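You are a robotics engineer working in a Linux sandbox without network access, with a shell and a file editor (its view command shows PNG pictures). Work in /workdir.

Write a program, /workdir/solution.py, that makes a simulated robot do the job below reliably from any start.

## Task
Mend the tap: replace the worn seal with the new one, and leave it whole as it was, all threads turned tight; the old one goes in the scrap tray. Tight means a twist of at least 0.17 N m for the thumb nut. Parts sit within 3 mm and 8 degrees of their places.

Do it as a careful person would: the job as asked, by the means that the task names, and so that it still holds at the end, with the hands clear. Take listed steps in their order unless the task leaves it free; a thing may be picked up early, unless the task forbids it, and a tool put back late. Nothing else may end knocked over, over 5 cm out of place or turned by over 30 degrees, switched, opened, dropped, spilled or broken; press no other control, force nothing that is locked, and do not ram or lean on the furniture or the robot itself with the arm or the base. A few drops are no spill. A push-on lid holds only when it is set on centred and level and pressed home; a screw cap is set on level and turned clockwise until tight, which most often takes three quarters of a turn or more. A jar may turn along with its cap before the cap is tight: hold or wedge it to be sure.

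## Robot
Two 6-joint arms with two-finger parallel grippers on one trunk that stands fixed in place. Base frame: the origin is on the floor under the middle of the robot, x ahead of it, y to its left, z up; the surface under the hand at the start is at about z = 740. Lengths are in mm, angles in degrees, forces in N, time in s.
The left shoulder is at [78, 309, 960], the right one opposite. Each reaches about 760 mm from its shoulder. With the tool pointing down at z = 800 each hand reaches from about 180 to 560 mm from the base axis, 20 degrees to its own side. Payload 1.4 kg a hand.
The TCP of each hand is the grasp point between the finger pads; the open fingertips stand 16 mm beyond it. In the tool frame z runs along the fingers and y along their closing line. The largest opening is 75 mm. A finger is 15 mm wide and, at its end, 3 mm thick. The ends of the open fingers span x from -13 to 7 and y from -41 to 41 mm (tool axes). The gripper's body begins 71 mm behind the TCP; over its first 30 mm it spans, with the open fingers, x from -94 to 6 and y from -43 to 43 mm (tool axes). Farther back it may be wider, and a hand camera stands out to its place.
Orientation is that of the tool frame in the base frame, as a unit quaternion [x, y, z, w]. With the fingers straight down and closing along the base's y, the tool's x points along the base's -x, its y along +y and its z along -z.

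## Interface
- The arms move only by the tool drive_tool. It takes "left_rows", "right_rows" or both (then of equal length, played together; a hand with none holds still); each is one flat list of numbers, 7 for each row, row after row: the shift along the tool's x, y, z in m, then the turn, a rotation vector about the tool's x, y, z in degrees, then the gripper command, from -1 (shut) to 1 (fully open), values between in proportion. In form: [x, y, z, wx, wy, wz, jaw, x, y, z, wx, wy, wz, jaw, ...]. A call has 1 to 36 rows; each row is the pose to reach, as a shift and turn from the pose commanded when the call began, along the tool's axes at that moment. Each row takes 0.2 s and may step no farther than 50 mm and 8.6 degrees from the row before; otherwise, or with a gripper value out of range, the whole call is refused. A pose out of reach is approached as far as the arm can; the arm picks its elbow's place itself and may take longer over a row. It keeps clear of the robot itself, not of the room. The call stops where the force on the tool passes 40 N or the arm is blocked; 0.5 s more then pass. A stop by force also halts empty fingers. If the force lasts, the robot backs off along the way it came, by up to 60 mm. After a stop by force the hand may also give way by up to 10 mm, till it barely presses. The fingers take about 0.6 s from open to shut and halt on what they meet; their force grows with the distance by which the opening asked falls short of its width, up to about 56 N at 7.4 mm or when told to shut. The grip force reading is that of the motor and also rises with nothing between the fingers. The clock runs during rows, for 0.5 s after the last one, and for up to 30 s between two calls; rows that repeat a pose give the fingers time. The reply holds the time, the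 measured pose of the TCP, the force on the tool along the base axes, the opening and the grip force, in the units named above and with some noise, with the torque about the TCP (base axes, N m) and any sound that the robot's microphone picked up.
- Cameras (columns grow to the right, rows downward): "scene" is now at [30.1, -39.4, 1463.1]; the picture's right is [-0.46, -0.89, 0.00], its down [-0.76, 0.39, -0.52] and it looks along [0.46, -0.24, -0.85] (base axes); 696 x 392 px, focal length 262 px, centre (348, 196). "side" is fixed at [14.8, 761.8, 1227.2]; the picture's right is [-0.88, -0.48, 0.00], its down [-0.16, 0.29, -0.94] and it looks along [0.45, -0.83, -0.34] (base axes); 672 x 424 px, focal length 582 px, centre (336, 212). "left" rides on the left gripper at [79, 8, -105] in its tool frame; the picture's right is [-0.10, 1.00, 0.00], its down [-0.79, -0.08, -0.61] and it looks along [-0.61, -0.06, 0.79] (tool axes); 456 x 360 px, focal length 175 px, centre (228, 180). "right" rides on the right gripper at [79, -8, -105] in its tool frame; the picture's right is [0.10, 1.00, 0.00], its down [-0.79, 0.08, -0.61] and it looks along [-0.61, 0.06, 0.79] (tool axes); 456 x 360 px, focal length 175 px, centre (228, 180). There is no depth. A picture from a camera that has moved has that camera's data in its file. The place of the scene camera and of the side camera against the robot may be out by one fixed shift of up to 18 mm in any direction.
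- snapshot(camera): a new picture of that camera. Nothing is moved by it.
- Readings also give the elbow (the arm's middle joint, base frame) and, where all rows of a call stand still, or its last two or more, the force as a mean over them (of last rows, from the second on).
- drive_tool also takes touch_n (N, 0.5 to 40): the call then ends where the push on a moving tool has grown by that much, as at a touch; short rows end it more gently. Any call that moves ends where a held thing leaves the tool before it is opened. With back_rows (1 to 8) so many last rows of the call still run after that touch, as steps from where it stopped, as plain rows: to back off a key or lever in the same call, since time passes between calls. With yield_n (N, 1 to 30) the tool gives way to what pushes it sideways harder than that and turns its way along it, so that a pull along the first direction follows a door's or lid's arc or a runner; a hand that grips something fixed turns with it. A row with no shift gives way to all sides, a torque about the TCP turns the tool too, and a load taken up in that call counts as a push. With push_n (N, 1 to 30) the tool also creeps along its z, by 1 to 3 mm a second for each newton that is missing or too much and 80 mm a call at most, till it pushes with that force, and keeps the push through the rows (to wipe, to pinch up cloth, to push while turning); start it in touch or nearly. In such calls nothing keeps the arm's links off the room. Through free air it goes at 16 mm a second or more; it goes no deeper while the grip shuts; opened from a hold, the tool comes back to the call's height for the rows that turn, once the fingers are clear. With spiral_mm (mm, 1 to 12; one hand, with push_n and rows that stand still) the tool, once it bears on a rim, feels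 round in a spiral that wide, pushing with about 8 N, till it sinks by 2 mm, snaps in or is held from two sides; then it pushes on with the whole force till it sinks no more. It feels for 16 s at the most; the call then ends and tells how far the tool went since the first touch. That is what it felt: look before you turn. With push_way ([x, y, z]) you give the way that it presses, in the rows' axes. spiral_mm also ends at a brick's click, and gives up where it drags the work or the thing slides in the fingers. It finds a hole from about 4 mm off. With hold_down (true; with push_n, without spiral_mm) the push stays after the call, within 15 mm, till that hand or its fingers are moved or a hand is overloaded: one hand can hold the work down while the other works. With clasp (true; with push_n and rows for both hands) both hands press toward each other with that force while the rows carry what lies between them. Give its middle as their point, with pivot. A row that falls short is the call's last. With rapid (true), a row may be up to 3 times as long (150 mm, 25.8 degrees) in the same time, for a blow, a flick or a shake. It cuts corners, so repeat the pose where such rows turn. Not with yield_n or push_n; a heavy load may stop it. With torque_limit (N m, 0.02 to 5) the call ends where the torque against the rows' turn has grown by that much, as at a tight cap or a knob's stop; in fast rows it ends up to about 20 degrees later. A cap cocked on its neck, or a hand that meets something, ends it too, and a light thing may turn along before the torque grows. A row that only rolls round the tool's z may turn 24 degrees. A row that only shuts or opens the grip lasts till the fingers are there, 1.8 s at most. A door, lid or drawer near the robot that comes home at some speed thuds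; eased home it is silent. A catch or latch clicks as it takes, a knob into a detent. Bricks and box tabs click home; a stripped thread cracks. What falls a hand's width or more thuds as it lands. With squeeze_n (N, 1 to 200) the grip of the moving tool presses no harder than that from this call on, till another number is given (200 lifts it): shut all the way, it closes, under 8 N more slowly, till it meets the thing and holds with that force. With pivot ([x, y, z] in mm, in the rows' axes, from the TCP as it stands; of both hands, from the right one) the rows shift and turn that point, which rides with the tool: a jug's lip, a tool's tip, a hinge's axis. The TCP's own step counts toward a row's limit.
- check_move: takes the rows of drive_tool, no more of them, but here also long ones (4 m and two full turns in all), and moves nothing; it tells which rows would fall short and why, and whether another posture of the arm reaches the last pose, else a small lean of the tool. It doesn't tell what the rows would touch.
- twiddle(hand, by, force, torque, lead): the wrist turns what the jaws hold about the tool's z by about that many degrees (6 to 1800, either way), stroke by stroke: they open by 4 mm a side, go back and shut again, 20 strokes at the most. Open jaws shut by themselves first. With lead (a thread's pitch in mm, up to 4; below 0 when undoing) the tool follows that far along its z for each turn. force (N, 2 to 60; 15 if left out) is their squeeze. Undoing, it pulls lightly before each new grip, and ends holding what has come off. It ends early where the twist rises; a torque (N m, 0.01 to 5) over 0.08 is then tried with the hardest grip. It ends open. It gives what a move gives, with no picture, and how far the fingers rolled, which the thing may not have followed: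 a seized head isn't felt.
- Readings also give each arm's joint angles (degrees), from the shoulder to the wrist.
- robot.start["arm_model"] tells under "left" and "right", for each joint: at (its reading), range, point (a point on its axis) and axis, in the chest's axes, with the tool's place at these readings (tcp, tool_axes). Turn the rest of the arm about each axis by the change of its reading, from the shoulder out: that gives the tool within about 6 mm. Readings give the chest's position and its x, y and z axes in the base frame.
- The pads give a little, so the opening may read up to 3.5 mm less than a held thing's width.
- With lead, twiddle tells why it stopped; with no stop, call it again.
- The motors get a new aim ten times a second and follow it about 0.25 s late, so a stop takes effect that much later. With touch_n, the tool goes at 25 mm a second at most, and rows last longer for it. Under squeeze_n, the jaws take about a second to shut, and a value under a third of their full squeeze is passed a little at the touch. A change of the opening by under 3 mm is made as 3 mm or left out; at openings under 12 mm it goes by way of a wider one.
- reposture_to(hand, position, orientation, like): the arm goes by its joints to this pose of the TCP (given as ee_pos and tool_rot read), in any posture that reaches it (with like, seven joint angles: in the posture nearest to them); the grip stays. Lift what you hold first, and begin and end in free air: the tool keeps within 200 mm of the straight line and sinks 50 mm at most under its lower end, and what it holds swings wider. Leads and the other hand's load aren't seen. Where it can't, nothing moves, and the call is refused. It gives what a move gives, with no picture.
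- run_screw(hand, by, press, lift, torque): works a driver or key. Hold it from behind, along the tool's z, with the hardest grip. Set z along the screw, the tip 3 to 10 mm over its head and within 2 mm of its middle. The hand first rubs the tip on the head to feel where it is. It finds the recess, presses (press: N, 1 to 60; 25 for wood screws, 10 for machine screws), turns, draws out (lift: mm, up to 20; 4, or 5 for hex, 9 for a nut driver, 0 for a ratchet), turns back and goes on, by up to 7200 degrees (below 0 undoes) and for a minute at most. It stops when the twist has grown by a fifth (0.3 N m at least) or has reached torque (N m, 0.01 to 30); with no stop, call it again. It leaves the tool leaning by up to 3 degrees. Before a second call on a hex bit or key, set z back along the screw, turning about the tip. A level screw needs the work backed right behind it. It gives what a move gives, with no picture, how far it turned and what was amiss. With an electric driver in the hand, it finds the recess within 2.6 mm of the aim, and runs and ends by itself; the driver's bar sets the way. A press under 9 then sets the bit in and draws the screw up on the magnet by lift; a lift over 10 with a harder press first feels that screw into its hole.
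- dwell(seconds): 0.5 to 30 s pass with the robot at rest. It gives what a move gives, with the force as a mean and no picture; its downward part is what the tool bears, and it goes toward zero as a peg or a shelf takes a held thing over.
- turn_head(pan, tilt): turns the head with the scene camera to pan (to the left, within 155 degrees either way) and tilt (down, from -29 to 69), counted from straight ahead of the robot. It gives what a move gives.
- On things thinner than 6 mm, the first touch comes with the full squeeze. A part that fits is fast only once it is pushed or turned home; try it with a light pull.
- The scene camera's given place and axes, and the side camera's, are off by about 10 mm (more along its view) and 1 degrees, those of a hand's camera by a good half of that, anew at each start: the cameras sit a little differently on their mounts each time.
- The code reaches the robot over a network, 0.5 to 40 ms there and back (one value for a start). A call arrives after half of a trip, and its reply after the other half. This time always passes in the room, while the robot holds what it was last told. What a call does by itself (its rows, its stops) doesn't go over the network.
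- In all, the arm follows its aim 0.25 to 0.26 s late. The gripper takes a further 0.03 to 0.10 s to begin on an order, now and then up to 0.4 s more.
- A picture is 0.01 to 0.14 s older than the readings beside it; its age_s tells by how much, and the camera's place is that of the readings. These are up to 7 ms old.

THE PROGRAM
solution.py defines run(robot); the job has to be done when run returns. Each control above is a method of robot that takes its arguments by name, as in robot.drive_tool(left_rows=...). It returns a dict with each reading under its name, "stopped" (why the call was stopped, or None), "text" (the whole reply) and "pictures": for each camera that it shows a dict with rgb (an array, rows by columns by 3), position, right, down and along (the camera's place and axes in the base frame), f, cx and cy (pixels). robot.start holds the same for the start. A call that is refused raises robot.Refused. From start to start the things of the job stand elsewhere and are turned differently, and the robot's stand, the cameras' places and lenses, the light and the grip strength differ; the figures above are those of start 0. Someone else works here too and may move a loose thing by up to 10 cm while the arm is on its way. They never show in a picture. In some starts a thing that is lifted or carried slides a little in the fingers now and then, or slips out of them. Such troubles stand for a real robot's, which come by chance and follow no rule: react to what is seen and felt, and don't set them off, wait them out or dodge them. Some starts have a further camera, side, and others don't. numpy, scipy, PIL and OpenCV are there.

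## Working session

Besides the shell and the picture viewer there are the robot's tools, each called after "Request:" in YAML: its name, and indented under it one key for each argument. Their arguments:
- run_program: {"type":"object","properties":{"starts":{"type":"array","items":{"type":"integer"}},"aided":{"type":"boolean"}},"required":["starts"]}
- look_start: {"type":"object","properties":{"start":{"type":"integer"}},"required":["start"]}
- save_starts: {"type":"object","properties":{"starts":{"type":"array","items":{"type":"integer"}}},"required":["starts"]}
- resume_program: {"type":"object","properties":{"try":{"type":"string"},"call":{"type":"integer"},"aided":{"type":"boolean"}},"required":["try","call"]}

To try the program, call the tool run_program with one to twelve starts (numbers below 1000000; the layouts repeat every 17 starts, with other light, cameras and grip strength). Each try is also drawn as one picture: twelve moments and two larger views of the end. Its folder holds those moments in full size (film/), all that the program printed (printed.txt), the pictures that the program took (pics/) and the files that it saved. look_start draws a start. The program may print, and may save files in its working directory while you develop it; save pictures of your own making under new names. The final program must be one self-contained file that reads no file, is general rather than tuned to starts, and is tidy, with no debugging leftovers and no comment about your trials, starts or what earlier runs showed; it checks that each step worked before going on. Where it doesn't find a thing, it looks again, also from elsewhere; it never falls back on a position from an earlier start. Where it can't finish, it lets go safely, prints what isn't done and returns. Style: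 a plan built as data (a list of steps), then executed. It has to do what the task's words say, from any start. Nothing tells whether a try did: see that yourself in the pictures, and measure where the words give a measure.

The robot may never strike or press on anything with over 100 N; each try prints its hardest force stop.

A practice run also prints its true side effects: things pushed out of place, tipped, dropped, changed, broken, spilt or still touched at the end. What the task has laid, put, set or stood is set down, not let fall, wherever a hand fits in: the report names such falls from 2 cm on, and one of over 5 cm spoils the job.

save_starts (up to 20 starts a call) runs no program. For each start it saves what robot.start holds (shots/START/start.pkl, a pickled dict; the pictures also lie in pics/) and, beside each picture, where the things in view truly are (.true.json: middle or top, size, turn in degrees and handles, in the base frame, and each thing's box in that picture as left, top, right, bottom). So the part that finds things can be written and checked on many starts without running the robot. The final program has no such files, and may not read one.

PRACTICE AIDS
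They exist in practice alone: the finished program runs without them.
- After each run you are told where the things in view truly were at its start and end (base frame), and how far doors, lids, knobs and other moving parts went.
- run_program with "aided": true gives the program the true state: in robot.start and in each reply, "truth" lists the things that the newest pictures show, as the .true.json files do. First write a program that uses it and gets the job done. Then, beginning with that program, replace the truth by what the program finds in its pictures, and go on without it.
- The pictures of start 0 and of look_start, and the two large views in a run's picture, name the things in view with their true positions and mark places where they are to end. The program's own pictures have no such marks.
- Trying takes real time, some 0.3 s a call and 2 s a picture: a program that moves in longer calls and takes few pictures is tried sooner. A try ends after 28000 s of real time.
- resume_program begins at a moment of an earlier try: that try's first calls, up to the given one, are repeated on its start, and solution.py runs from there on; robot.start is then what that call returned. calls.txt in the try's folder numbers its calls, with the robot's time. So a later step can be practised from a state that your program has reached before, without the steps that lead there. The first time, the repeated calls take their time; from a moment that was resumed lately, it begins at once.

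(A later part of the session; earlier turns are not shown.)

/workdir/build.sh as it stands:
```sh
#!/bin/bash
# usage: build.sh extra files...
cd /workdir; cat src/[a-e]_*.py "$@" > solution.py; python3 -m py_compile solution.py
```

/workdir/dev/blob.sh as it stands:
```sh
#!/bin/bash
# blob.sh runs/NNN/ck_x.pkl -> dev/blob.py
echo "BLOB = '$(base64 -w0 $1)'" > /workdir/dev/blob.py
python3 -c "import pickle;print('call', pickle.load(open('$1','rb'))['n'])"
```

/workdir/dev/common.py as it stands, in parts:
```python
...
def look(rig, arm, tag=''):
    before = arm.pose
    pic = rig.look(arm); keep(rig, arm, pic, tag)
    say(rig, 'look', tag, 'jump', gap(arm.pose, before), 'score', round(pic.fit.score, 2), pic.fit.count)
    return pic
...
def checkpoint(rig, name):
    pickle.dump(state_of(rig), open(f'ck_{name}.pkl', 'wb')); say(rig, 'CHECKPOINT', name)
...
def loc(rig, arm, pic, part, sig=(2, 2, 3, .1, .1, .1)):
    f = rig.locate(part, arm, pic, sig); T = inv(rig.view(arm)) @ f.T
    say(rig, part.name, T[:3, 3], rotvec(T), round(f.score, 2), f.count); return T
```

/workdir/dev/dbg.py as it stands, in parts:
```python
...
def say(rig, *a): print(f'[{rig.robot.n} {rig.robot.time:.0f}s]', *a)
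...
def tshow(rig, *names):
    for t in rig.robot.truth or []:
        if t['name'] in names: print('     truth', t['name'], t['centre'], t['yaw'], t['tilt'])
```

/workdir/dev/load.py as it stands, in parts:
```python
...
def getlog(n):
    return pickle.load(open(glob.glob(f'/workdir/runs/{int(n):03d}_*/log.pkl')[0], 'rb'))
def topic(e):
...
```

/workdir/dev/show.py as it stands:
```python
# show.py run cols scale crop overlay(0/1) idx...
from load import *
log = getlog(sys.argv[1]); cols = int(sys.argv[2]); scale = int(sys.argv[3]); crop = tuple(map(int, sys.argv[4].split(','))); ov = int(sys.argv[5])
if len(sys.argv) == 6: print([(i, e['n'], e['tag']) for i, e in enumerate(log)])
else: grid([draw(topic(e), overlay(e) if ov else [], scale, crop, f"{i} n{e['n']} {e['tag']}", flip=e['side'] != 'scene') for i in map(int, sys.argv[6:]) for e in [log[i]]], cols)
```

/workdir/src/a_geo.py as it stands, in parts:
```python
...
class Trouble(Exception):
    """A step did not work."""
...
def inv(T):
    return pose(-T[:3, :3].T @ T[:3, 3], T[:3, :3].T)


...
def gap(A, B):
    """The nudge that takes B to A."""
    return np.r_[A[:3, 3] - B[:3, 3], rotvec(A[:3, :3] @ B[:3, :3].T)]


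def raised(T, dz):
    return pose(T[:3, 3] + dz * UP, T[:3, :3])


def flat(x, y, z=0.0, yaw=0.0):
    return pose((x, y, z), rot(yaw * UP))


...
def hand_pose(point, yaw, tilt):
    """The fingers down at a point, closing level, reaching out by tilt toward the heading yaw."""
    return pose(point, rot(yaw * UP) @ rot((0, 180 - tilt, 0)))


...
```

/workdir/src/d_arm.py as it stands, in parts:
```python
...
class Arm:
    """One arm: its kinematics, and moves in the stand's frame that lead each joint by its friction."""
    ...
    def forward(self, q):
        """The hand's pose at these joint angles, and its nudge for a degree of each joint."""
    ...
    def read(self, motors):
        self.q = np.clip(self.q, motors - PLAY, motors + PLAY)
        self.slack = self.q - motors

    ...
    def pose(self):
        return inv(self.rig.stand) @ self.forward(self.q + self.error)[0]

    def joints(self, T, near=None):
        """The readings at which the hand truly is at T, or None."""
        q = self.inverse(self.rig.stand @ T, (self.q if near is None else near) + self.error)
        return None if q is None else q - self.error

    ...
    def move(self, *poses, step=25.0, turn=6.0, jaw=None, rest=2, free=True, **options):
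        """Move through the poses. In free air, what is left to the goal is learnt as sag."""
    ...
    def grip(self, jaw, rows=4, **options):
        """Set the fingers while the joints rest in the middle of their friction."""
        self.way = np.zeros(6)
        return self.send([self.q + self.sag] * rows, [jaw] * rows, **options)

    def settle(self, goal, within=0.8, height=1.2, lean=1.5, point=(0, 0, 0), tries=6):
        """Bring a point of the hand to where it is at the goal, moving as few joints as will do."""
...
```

View /workdir/runs/011_start0/film.png

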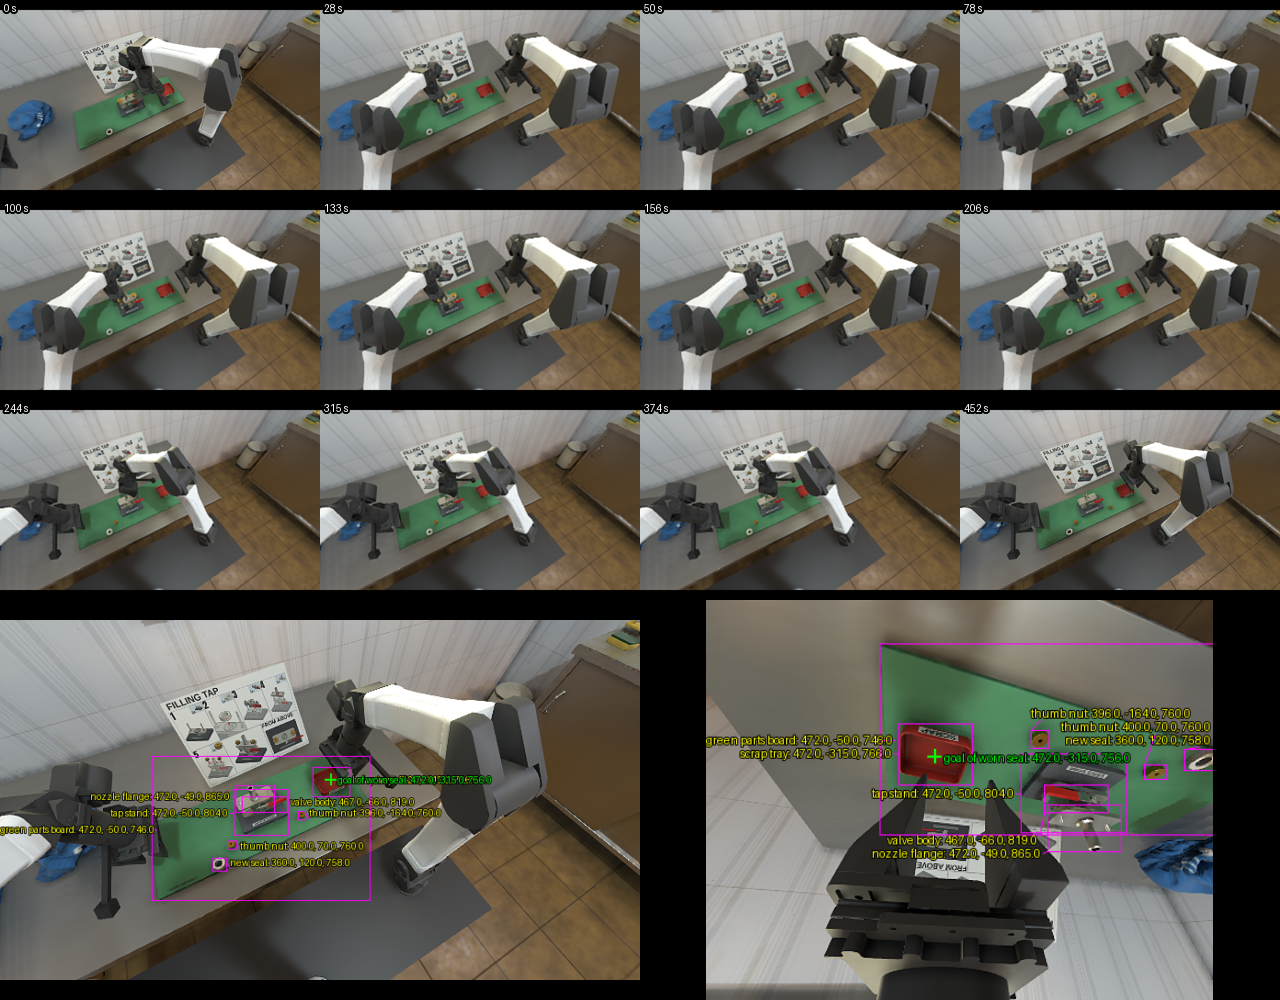

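```bash
cd /workdir/dev && python3 - <<'EOF'
s = open('load.py').read()
s = s.replace("""    return pickle.load(open(glob.glob(f'/workdir/runs/{int(n):03d}_*/log.pkl')[0], 'rb'))""", """    n, _, k = str(n).partition('_')
    return pickle.load(open(glob.glob(f'/workdir/runs/{int(n):03d}_' + (f'start{k}' if k else '*') + '/log.pkl')[0], 'rb'))""")
open('load.py', 'w').write(s)
EOF
python3 show.py 11_0 2 3 0,0,1,1 0; python3 show.py 11_0 2 4 150,130,310,270 0 1 7 16 17
```

```text
[(0, 5, 'cal'), (1, 7, 'above'), (2, 9, 'back'), (3, 23, 'back'), (4, 37, 'back'), (5, 49, 'back'), (6, 63, 'back'), (7, 67, 'held'), (8, 69, 'park'), (9, 73, 'parked'), (10, 77, 'cal'), (11, 79, 'above'), (12, 81, 'back'), (13, 95, 'back'), (14, 106, 'back'), (15, 120, 'back'), (16, 131, 'back'), (17, 135, 'held'), (18, 137, 'park'), (19, 141, 'parked')]
```

View /workdir/pics/m.png

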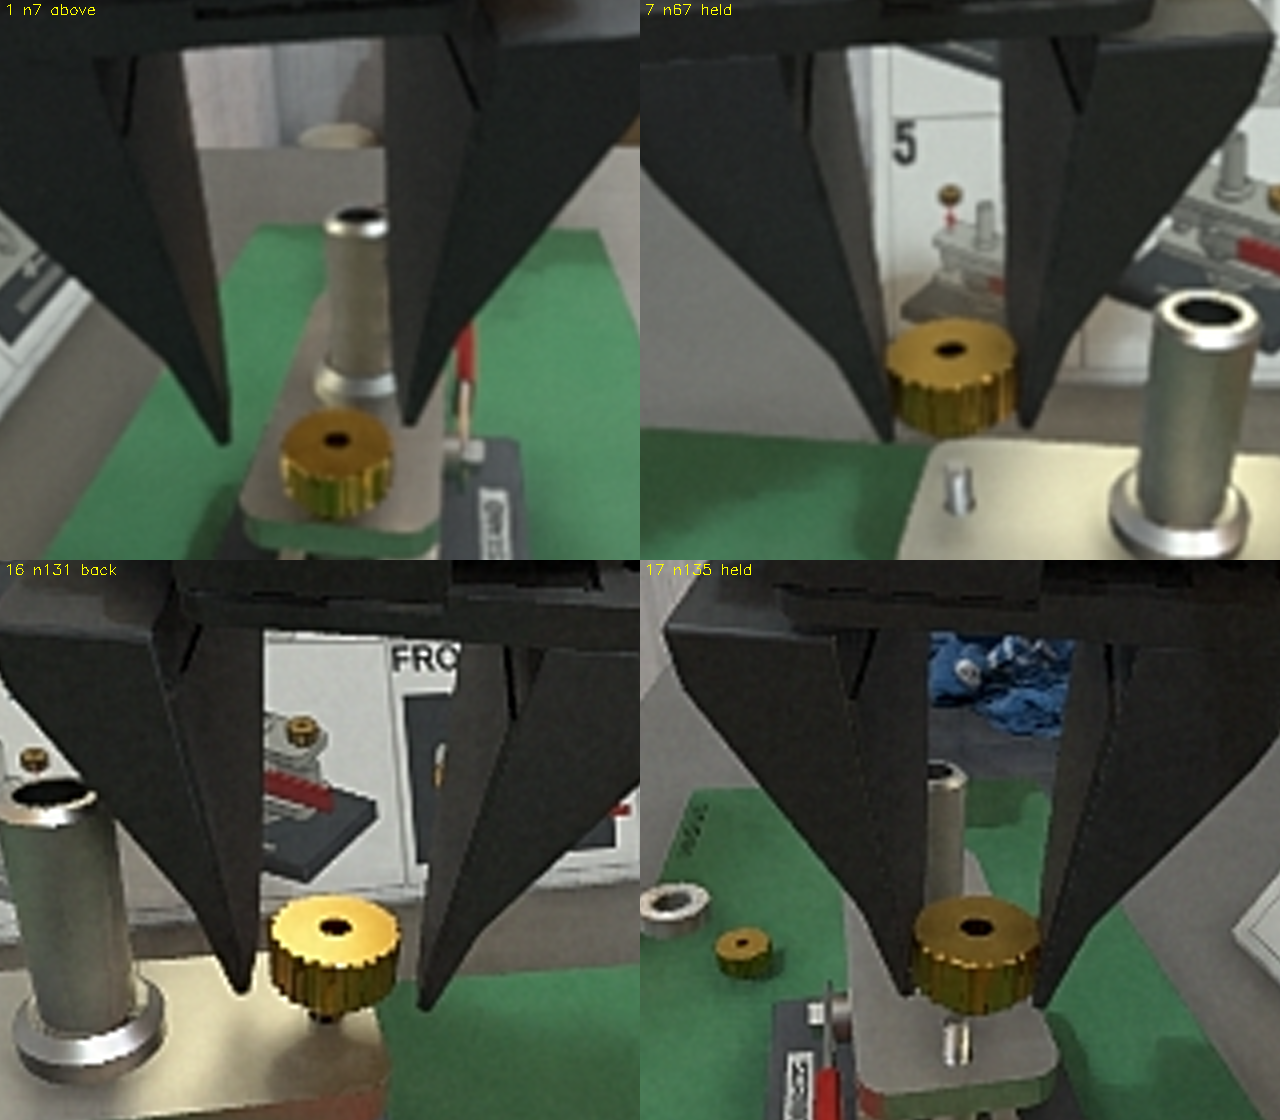

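```bash
cd /workdir && cat >> dev/common.py <<'EOF'
def least_tilt(arm, points, yaws, low=20):
    for tilt in range(low, 60, 2):
        qs = [arm.joints(hand_pose(p, y, tilt)) for p in points for y in yaws]
        if all(q is not None and q[2] > 42 for q in qs): return tilt
    raise Trouble('reach')
def away(arm): arm.move(raised(arm.pose, max(0, 170 - arm.pose[2, 3])), hand_pose((-120, 250 * arm.sign, 180), -10 * arm.sign, 15))
EOF
cat > dev/exp5.py <<'EOF'
def body(rig):
    away(rig.right) if rig.right.pose[2, 3] < 100 else None
    arm = rig.left; fl = rig.parts['flange']
    g = hand_pose((0, 0, 122), -40, 20)
    arm.move(raised(g, 45), jaw=45); pic = look(rig, arm, 'above'); loc(rig, arm, pic, fl, (1, 1, 1, .5, .5, 2))
    arm.move(g, step=10); pic = look(rig, arm, 'at'); say(rig, arm.settle(g, 1.0, 2, 2), gap(arm.pose, g))
    arm.grip(0); say(rig, 'grip', arm.opening, gap(arm.pose, g)); pic = look(rig, arm, 'gripped'); T = loc(rig, arm, pic, fl, (1, 1, 1, .5, .5, 2))
    fl.grip = inv(arm.pose) @ T; fl.arm = arm; h = arm.pose
    for dz in (4, 8, 14, 30):
        arm.move(raised(h, dz), step=3, free=False); say(rig, 'lift', gap(arm.pose, h), arm.force); pic = look(rig, arm, 'lift'); loc(rig, arm, pic, fl, (1, 1, 1, 2, 2, 2)); tshow(rig, 'nozzle flange', 'valve body', 'tap stand')
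    arm.move(raised(h, 45), flat(20, 190, 130, 0) @ inv(fl.grip), flat(20, 190, 15, 0) @ inv(fl.grip))
    pic = look(rig, arm, 'park'); T = loc(rig, arm, pic, fl, (2, 2, 2, 3, 3, 3)); fl.grip = inv(arm.pose) @ T
    arm.move(flat(20, 190, -3, 0) @ inv(fl.grip), step=5, free=False); say(rig, 'down', fl.pose[:3, 3], arm.force)
    fl.rest = fl.pose; fl.arm = None
    arm.grip(50); arm.move(raised(arm.pose, 50)); pic = look(rig, arm, 'parked'); fl.rest = loc(rig, arm, pic, fl, (2, 2, 2, 1, 1, 3)); tshow(rig, 'nozzle flange')
    arm.move(raised(arm.pose, 50), jaw=75)
    for arm in (rig.left, rig.right):
        s = arm.sign
        for p, yaw, tilt in (((-10, 30 * s, 135), -40 * s, 15), ((0, 20 * s, 125), -85 * s, 25), ((10, 10 * s, 125), 0, 20), ((-70, 70 * s, 95), -40 * s, 45), ((20, 0, 120), -40 * s, 5)):
            T = hand_pose(p, yaw, tilt)
            if arm.joints(T) is None: say(rig, 'skip'); continue
            arm.move(raised(arm.pose, 15), raised(T, 15), T, jaw=75); look(rig, arm, 'body')
        away(arm)
    checkpoint(rig, 'flange')
EOF
dev/blob.sh runs/011_start0/ck_nuts.pkl; ./build.sh dev/dbg.py dev/blob.py dev/common.py dev/exp5.py; tail -3 runs/011_start0/calls.txt | cut -c1-200
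```

```text
call 142
140 449.6 s drive_tool
141 449.6 s snapshot
142 452.2 s drive_tool
```

Request:
resume_program:
  try: "011_start0"
  call: 142
  aided: true

```text
start 0: the program crashed; ended at 475 s after 20 calls; force stops 0; side effects: tap nozzle is still touched; picture: runs/012_start0/film.png
truly, at the start (base frame, mm): new seal middle [360.0, 120.0, 758.0], turned 81.0 degrees; valve body middle [467.0, -66.0, 819.0], turned -90.0 degrees; nozzle flange middle [472.0, -50.0, 865.0], turned -90.0 degrees; thumb nut middle [472.0, -4.0, 853.0], turned -90.0 degrees; thumb nut middle [472.0, -96.0, 853.0], turned -90.0 degrees; tap scrap top [472.0, -315.0, 756.0], turned -90.0 degrees; tap stand middle [472.0, -50.0, 804.0], turned -90.0 degrees; green parts board middle [472.0, -50.0, 746.0], turned -90.0 degrees; scrap tray middle [472.0, -315.0, 766.0], turned -90.0 degrees; blue work t-shirt middle [655.0, 518.0, 784.0], its own corners (two of the hem, then the upper outer ends) [[749.0, 527.0, 745.0], [644.0, 499.0, 742.0], [735.0, 647.0, 752.0], [724.0, 458.0, 741.0]], the middle of its top edge [544.0, 550.0, 745.0], 12% lying open
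truly, at the end (base frame, mm): new seal middle [360.0, 120.0, 758.0], turned 81.0 degrees; valve body middle [467.0, -66.0, 819.0], turned -91.0 degrees; nozzle flange middle [467.0, -45.0, 892.0], turned -89.0 degrees; thumb nut middle [400.0, 70.0, 760.0], turned -103.0 degrees; thumb nut middle [396.0, -164.0, 760.0], turned -114.0 degrees; tap scrap top [472.0, -315.0, 756.0], turned -90.0 degrees; tap stand middle [472.0, -50.0, 804.0], turned -90.0 degrees; green parts board middle [472.0, -50.0, 746.0], turned -90.0 degrees; scrap tray middle [472.0, -315.0, 766.0], turned -90.0 degrees; tap leaflet middle [773.0, -120.0, 873.0], turned -85.0 degrees
7  0.94 -1.46 -0.21  0.17  0.  ]
[154 466s] look gripped jump [ 0.01  0.14  0.81 -0.06 -0.09  0.01] score 0.89 314
[154 466s] flange [-0.18  0.69 85.62] [-0.09 -0.18  0.72] 0.87 175
[155 468s] lift [-0.33  0.29 -0.45  0.07  0.08 -0.  ] [-6.   5.  -1.1]
[156 468s] look lift jump [-0.21 -0.06  0.55 -0.04 -0.02 -0.04] score 0.91 313
[156 468s] flange [-0.94  0.96 86.04] [-0.19 -0.29  0.84] 0.89 175
     truth valve body [467.0, -66.0, 819.0] -91.0 0
     truth nozzle flange [472.0, -49.0, 866.0] -89.0 0
     truth tap stand [472.0, -50.0, 804.0] -90.0 0
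[157 469s] lift [-0.45  0.15 -0.13  0.05  0.08 -0.04] [-11.2  10.   -0.4]
[158 469s] look lift jump [-0.1   0.11  0.28  0.01 -0.   -0.01] score 0.93 315
[158 469s] flange [-0.97  0.99 86.09] [-0.24 -0.25  0.82] 0.89 175
     truth valve body [467.0, -66.0, 819.0] -91.0 0
     truth nozzle flange [472.0, -49.0, 866.0] -89.0 0
     truth tap stand [472.0, -50.0, 804.0] -90.0 0
[159 472s] lift [ 0.25 -0.33  1.2   0.68  0.75 -0.14] [ 0.7 -0.6  0.6]
[160 472s] look lift jump [-0.27  0.19 -0.34  0.05  0.09  0.03] score 0.92 304
[160 472s] flange [-0.92  1.   86.75] [0.46 0.53 0.9 ] 0.88 175
     truth valve body [467.0, -66.0, 819.0] -91.0 0
     truth nozzle flange [472.0, -49.0, 866.0] -89.0 1
     truth tap stand [472.0, -50.0, 804.0] -90.0 0
[161 475s] lift [-5.03  3.84 25.09  1.1   1.36 -0.24] [-7.6  6.7 -6.9]
[162 475s] look lift jump [-0.27  0.3   1.09  0.02  0.01 -0.02] score 0.93 304
[162 475s] flange [ -6.53   5.34 112.27] [0.56 0.98 0.93] 0.92 179
     truth valve body [467.0, -66.0, 819.0] -91.0 0
     truth nozzle flange [467.0, -45.0, 892.0] -89.0 1
     truth tap stand [472.0, -50.0, 804.0] -90.0 0
Traceback (most recent call last):
  File "solution.py", line 680, in run
    try: body(rig)
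         ~~~~^^^^^
  File "solution.py", line 706, in body
    arm.move(raised(h, 45), flat(20, 190, 130, 0) @ inv(fl.grip), flat(20, 190, 15, 0) @ inv(fl.grip))
    ~~~~~~~~^^^^^^^^^^^^^^^^^^^^^^^^^^^^^^^^^^^^^^^^^^^^^^^^^^^^^^^^^^^^^^^^^^^^^^^^^^^^^^^^^^^^^^^^^^
  File "solution.py", line 494, in move
    path = self.route(poses, step, turn)
  File "solution.py", line 476, in route
    raise Trouble(f'the {self.side} hand cannot reach its goal')
<run_path>.Trouble: the left hand cannot reach its goal
```

```bash
cd /workdir
cat >> dev/common.py <<'EOF'
RAW = []
_send = Arm.send
def send(self, commands, jaws, **o):
    before = self.q.copy(); r = _send(self, commands, jaws, **o)
    RAW.append(dict(side=self.side, n=self.robot.n, before=before, cmds=np.array(commands), q=self.q - self.slack, way=self.way.copy(), force=self.force, torque=self.torque, J=self.forward(self.q)[1], T=self.forward(self.q)[0], opening=self.opening, stopped=r, sag=self.sag.copy()))
    return r
Arm.send = send
_dump = dump
def dump(): _dump(); pickle.dump(RAW, open('raw.pkl', 'wb'))
EOF
sed -i 's/g = hand_pose((0, 0, 122), -40, 20)/g = hand_pose((0, 0, 122), -40, 32)/; s/for dz in (4, 8, 14, 30):/for dz in (10, 20, 30):/; s/arm.move(raised(h, 45), flat(20, 190, 130, 0)/arm.move(flat(20, 190, 115, 0)/' dev/exp5.py
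./build.sh dev/dbg.py dev/blob.py dev/common.py dev/exp5.py
```

```text
(no output)
```

Request:
resume_program:
  try: "011_start0"
  call: 142
  aided: true

```text
start 0: the program crashed; ended at 483 s after 24 calls; force stops 0; side effects: none; picture: runs/013_start0/film.png
truly, at the start (base frame, mm): new seal middle [360.0, 120.0, 758.0], turned 81.0 degrees; valve body middle [467.0, -66.0, 819.0], turned -90.0 degrees; nozzle flange middle [472.0, -50.0, 865.0], turned -90.0 degrees; thumb nut middle [472.0, -4.0, 853.0], turned -90.0 degrees; thumb nut middle [472.0, -96.0, 853.0], turned -90.0 degrees; tap scrap top [472.0, -315.0, 756.0], turned -90.0 degrees; tap stand middle [472.0, -50.0, 804.0], turned -90.0 degrees; green parts board middle [472.0, -50.0, 746.0], turned -90.0 degrees; scrap tray middle [472.0, -315.0, 766.0], turned -90.0 degrees; blue work t-shirt middle [655.0, 518.0, 784.0], its own corners (two of the hem, then the upper outer ends) [[749.0, 527.0, 745.0], [644.0, 499.0, 742.0], [735.0, 647.0, 752.0], [724.0, 458.0, 741.0]], the middle of its top edge [544.0, 550.0, 745.0], 12% lying open
truly, at the end (base frame, mm): new seal middle [360.0, 120.0, 758.0], turned 81.0 degrees; valve body middle [466.0, -66.0, 819.0], turned -91.0 degrees; nozzle flange middle [492.0, 141.0, 781.0], turned -89.0 degrees; thumb nut middle [400.0, 70.0, 760.0], turned -103.0 degrees; thumb nut middle [396.0, -164.0, 760.0], turned -114.0 degrees; tap scrap top [472.0, -315.0, 756.0], turned -90.0 degrees; tap stand middle [472.0, -50.0, 804.0], turned -90.0 degrees; green parts board middle [472.0, -50.0, 746.0], turned -90.0 degrees; scrap tray middle [472.0, -315.0, 766.0], turned -90.0 degrees; tap leaflet middle [773.0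, -120.0, 873.0], turned -85.0 degrees
0.37  0.57 85.  ] [-0.14 -0.28  0.56] 0.87 183
[150 462s] lift [-0.27  0.33  3.14  0.28  0.24 -0.08] [-4.2  3.8 -7.6]
[151 462s] look lift jump [-0.33 -0.13  0.43 -0.03  0.02 -0.11] score 0.92 279
[151 462s] flange [-1.32  0.98 88.96] [ 0.03 -0.46  0.33] 0.85 182
     truth valve body [466.0, -66.0, 819.0] -91.0 0
     truth nozzle flange [471.0, -49.0, 869.0] -89.0 0
     truth tap stand [472.0, -50.0, 804.0] -90.0 0
[152 465s] lift [-0.07 -0.14  9.16  0.44  0.37 -0.31] [-3.3  4.5 -7.2]
[153 465s] look lift jump [-0.33  0.12  0.03  0.01  0.08 -0.03] score 0.94 273
[153 465s] flange [-1.24  0.94 94.55] [ 0.3  -0.24  0.23] 0.9 185
     truth valve body [466.0, -66.0, 819.0] -91.0 0
     truth nozzle flange [471.0, -49.0, 875.0] -89.0 1
     truth tap stand [472.0, -50.0, 804.0] -90.0 0
[154 467s] lift [ 0.01 -0.36 15.27  0.55  0.56 -0.35] [-1.7  2.5 -7.3]
[155 467s] look lift jump [-0.31  0.25  0.42  0.01  0.05  0.02] score 0.93 266
[155 467s] flange [ -1.2    0.93 100.97] [ 0.38 -0.09  0.2 ] 0.91 186
     truth valve body [466.0, -66.0, 819.0] -91.0 0
     truth nozzle flange [472.0, -49.0, 881.0] -89.0 1
     truth tap stand [472.0, -50.0, 804.0] -90.0 0
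[157 471s] look park jump [ 4.33  3.48  1.34 -0.12 -0.09  0.21] score 0.88 412
[157 471s] flange [ 12.61 200.6    5.21] [-1.95 -0.7   4.82] 0.73 184
[158 473s] down [ 19.42 193.87   0.81] [-8.5  4.   4.1]
[161 476s] look parked jump [-0.57 -0.91  2.   -0.02  0.03 -0.21] score 0.9 429
[161 476s] flange [ 20.59 193.84   1.64] [-0.13 -0.32  0.45] 0.89 216
     truth nozzle flange [492.0, 141.0, 781.0] -89.0 0
[164 480s] look body jump [-3.39 -2.06 -0.35  0.18 -0.    0.22] score 0.93 362
[166 483s] look body jump [ 3.48  2.25 -0.16  0.05 -0.57  0.11] score 0.83 358
Traceback (most recent call last):
  File "solution.py", line 680, in run
    try: body(rig)
         ~~~~^^^^^
  File "solution.py", line 726, in body
    arm.move(raised(arm.pose, 15), raised(T, 15), T, jaw=75); look(rig, arm, 'body')
    ~~~~~~~~^^^^^^^^^^^^^^^^^^^^^^^^^^^^^^^^^^^^^^^^^^^^^^^^
  File "solution.py", line 494, in move
    path = self.route(poses, step, turn)
  File "solution.py", line 476, in route
    raise Trouble(f'the {self.side} hand cannot reach its goal')
<run_path>.Trouble: the left hand cannot reach its goal
```

```bash
cd /workdir && python3 - <<'EOF'
import pickle, numpy as np
np.set_printoptions(suppress=True, linewidth=200, precision=2)
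R = pickle.load(open('runs/013_start0/raw.pkl', 'rb'))
X = []; Y = []
for r in R:
    e = r['cmds'][-1] - r['q']
    J = r['J'].copy(); Jm = np.vstack([np.degrees(J[:3]) / 1000, J[3:]])
    # torque about TCP -> about pads
    d = r['T'][:3, :3] @ np.array([4, 0, -9]) / 1000
    w = np.r_[r['force'], r['torque'] + np.cross(d, r['force'])]
    tau = -Jm.T @ w
    print(r['n'], r['side'][0], 'cmd-q', e, 'way', r['way'].astype(int), 'tau', tau, 'q', r['q'].round(0), 'sag', r['sag'])
    X.append(e); Y.append(tau)
X = np.array(X); Y = np.array(Y)
for j in range(6):
    p = np.polyfit(X[:, j], Y[:, j], 1); print(j, 'K Nm/deg', p, 'Nm/rad', p[0] * 57.3, 'res', np.std(Y[:, j] - np.polyval(p, X[:, j])))
EOF
cd dev; python3 show.py 13 2 3 0,0,1,1 0;  python3 show.py 13 2 3 120,40,340,250 0 5 6 8 9
```

```text
143 l cmd-q [ 0.32  1.22 -0.97  0.69 -0.45 -0.7 ] way [ 1  1 -1  1 -1 -1] tau [ 0.12 -1.89 -3.95 -3.01 -0.04 -0.06] q [41. 40. 67. 40. 90.  0.] sag [-0.11  0.05 -0.22  0.23  0.02 -0.13]
145 l cmd-q [ 0.12  1.66 -0.1  -0.31 -0.51 -0.35] way [ 1  1  1 -1 -1 -1] tau [ 0.22  1.6   1.03  0.22 -0.12 -0.02] q [41. 41. 74. 31. 90. -0.] sag [-0.07  0.06 -0.22  0.17  0.06 -0.13]
147 l cmd-q [ 0.05  0.15 -0.4  -0.64  0.78  0.45] way [ 0  0  0 -1  1  1] tau [ 0.3  -0.1  -0.29 -0.27 -0.05  0.09] q [41. 41. 74. 31. 91.  0.] sag [-0.07  0.19 -0.41  0.22  0.06 -0.13]
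148 l cmd-q [ 0.    0.15 -0.4   0.24 -0.1  -0.21] way [0 0 0 0 0 0] tau [-0.23 -0.35 -0.15 -0.02  0.07  0.  ] q [41. 41. 74. 31. 91.  0.] sag [-0.07  0.19 -0.41  0.22  0.06 -0.13]
150 l cmd-q [-0.05 -1.53 -1.62  1.55  0.12  0.04] way [ 0 -1 -1  1  0  0] tau [ 0.06 -4.14 -3.94 -1.8   0.06 -0.02] q [41. 41. 73. 32. 91.  0.] sag [-0.07  0.19 -0.41  0.22  0.06 -0.13]
152 l cmd-q [-0.05 -1.96 -1.73  1.89  0.2   0.72] way [ 0 -1 -1  1  0  1] tau [ 0.57 -3.88 -3.71 -1.7  -0.15  0.15] q [41. 41. 72. 34. 91.  0.] sag [-0.07  0.19 -0.41  0.22  0.06 -0.13]
154 l cmd-q [-0.06 -2.31 -1.95  2.24  0.26  0.73] way [ 0 -1 -1  1  0  1] tau [ 0.26 -3.76 -3.07 -1.15  0.    0.14] q [41. 41. 70. 35. 91.  0.] sag [-0.07  0.19 -0.41  0.22  0.06 -0.13]
156 l cmd-q [-0.11  0.43 -0.22 -2.12 -1.1  -0.37] way [-1  1  1 -1 -1 -1] tau [-0.24  0.25  0.27  0.05  0.06 -0.11] q [ 18.  34. 106.  12.  79. -20.] sag [-0.07  0.19 -0.41  0.22  0.06 -0.13]
158 l cmd-q [ 0.81  1.82 -1.57 -0.03 -0.62 -0.56] way [ 1  1 -1  1 -1 -1] tau [ 0.4   0.25 -2.37 -1.91  0.06 -0.25] q [ 19.  37. 101.  16.  79. -24.] sag [ 0.01 -0.08 -0.58 -0.08 -0.11 -0.04]
159 l cmd-q [ 0.02 -0.43 -0.36 -0.18 -0.04  0.13] way [0 0 0 0 0 0] tau [ 0.25 -1.15 -1.58 -0.82 -0.14 -0.02] q [ 19.  37. 101.  16.  79. -24.] sag [ 0.01 -0.08 -0.58 -0.08 -0.11 -0.04]
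160 l cmd-q [ 0.02 -1.1  -1.26  1.1  -0.03  0.03] way [ 0 -1 -1  1  0  0] tau [-0.13 -1.69 -0.73  0.12 -0.01  0.04] q [ 19.  31.  97.  25.  79. -24.] sag [ 0.01 -0.08 -0.58 -0.08 -0.11 -0.04]
162 l cmd-q [ 0.01 -1.   -1.56  1.11 -0.04  0.09] way [ 0 -1 -1  1  0  0] tau [-0.28 -1.88 -1.95 -0.8   0.06 -0.09] q [ 19.  27.  91.  34.  79. -24.] sag [ 0.01 -0.04 -0.56  0.08 -0.11 -0.04]
163 l cmd-q [-0.05 -0.73  0.46 -0.6   0.25  0.35] way [ 1 -1  1 -1  1  1] tau [0.   1.82 2.53 2.1  0.03 0.05] q [40. 55. 42. 66. 91. -1.] sag [ 0.01  0.02 -0.63  0.2  -0.11 -0.04]
165 l cmd-q [-0.36 -0.65  1.04 -1.19 -0.68 -0.36] way [-1 -1  1 -1 -1 -1] tau [-0.21  1.13  2.09  1.8   0.04  0.15] q [ 36.  52.  50.  59.  71. -47.] sag [-0.1   0.14 -0.53  0.15 -0.18 -0.09]
0 K Nm/deg [0.46 0.06] Nm/rad 26.295515045369488 res 0.23223326488136817
1 K Nm/deg [ 1.01 -0.68] Nm/rad 57.62799951926195 res 1.4622884259327837
2 K Nm/deg [2.1  0.47] Nm/rad 120.30522412283047 res 1.0097148020489624
3 K Nm/deg [-0.64 -0.34] Nm/rad -36.64074044377759 res 1.1162510332529285
4 K Nm/deg [-0.04 -0.01] Nm/rad -2.3564008180563265 res 0.07422775016682726
5 K Nm/deg [0.16 0.  ] Nm/rad 9.382355931094569 res 0.08071887547147716
[(0, 144, 'above'), (1, 146, 'at'), (2, 149, 'gripped'), (3, 151, 'lift'), (4, 153, 'lift'), (5, 155, 'lift'), (6, 157, 'park'), (7, 161, 'parked'), (8, 164, 'body'), (9, 166, 'body')]
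```

View /workdir/pics/m.png

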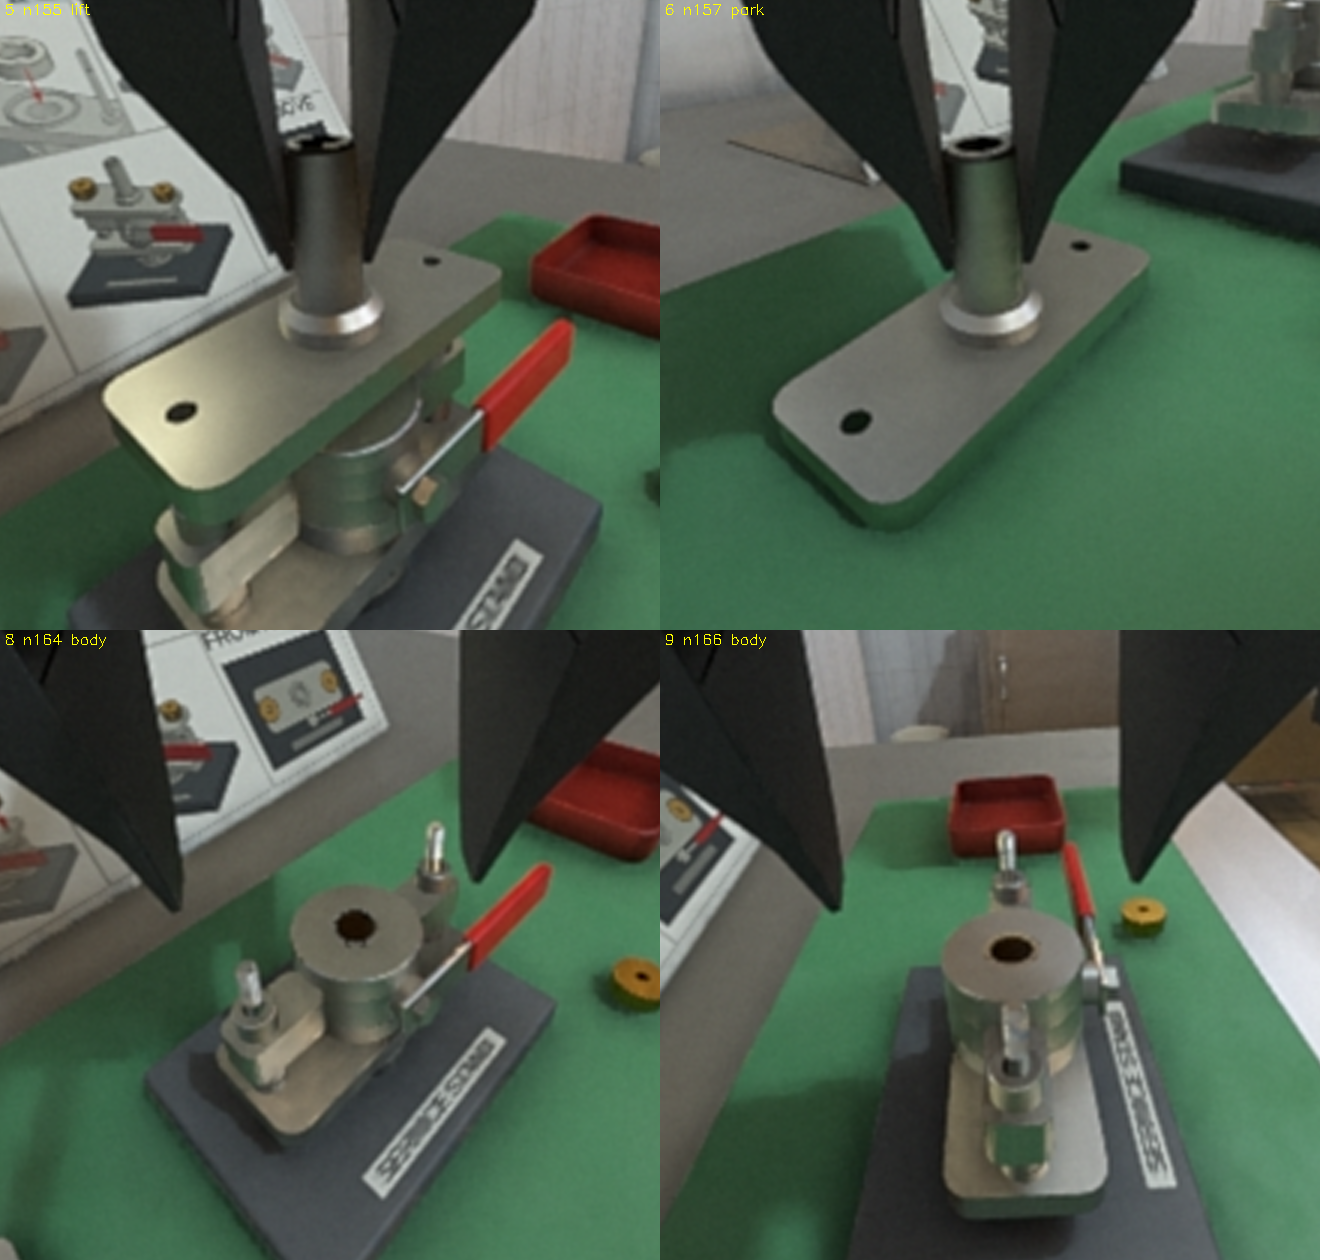

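```bash
cd /workdir && python3 - <<'EOF'
import pickle, numpy as np
np.set_printoptions(suppress=True, linewidth=200, precision=2)
R = pickle.load(open('runs/013_start0/raw.pkl', 'rb'))
for mode in ('pinv3', 'first3', 'full'):
    A = []; b = []
    for r in R:
        e = np.radians(r['cmds'][-1] - r['q'])
        J = r['J'].copy(); Jv = np.degrees(J[:3]) / 1000
        if mode == 'pinv3': M = -np.linalg.pinv(Jv.T)
        elif mode == 'first3': M = np.c_[-np.linalg.inv(Jv[:, :3].T), np.zeros((3, 3))]
        else: M = -np.linalg.inv(np.vstack([Jv, J[3:]]).T)[:3]
        A.append(np.c_[M * e, M[:, 1:3]]); b.append(r['force'])
    A = np.vstack(A); b = np.concatenate(b)
    x = np.linalg.lstsq(A, b, rcond=None)[0]; print(mode, x, 'rms', np.std(A @ x - b), 'of', np.std(b))
    if mode == 'pinv3': print((A @ x - b).reshape(-1, 3).T)
for r in R: print(r['n'], r['force'], r['torque'])
EOF
```

```text
pinv3 [  18.46   60.56  206.43   17.4   -62.56 -173.39   -0.49    1.1 ] rms 2.0640760633096513 of 4.109717619443534
[[ 5.79 -1.13 -0.02  0.01  1.12  0.43 -1.5  -1.12 -2.14  3.68 -4.23 -1.88 -2.69  0.86]
 [-4.9   0.46 -0.49  0.53 -1.1  -2.25  0.06  0.4   0.41 -2.04  1.81  1.36  2.08 -0.8 ]
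 [ 3.82 -0.62 -0.62 -0.13  2.59  1.07  0.16 -0.11  1.74 -0.87  0.31 -0.54 -3.97 -1.99]]
first3 [23.68 50.77 68.75 -0.    0.    0.   -0.78 -0.26] rms 2.3272874869265996 of 4.109717619443534
full [72.73 36.27 28.76 21.01 -0.98 47.09 -0.18 -0.16] rms 1.7004710892441788 of 4.109717619443534
143 [-9.6  8.4 -3.2] [-0.12 -0.11  0.07]
145 [0.2 0.2 3.3] [0.1  0.06 0.07]
147 [-0.2  1.1  0.1] [ 0.04  0.08 -0.08]
148 [ 0.1 -0.6 -0.6] [ 0.05  0.05 -0.02]
150 [-4.2  3.8 -7.6] [-0.19 -0.11 -0.02]
152 [-3.3  4.5 -7.2] [-0.13 -0.17 -0.11]
154 [-1.7  2.5 -7.3] [-0.16 -0.13 -0.16]
156 [ 0.3 -0.9  0.7] [0.08 0.12 0.09]
158 [-8.5  4.   4.1] [-0.15  0.08  0.04]
159 [-2.8  1.6 -1.5] [ 0.03 -0.04  0.01]
160 [ 1.4 -0.8 -4.4] [-0.02 -0.07 -0.01]
162 [-2.5  0.2 -4.1] [-0.03 -0.07  0.03]
163 [ 6.7 -5.4  2.8] [ 0.01  0.08 -0.05]
165 [ 5.7 -5.2  1.4] [0.1  0.05 0.08]
```

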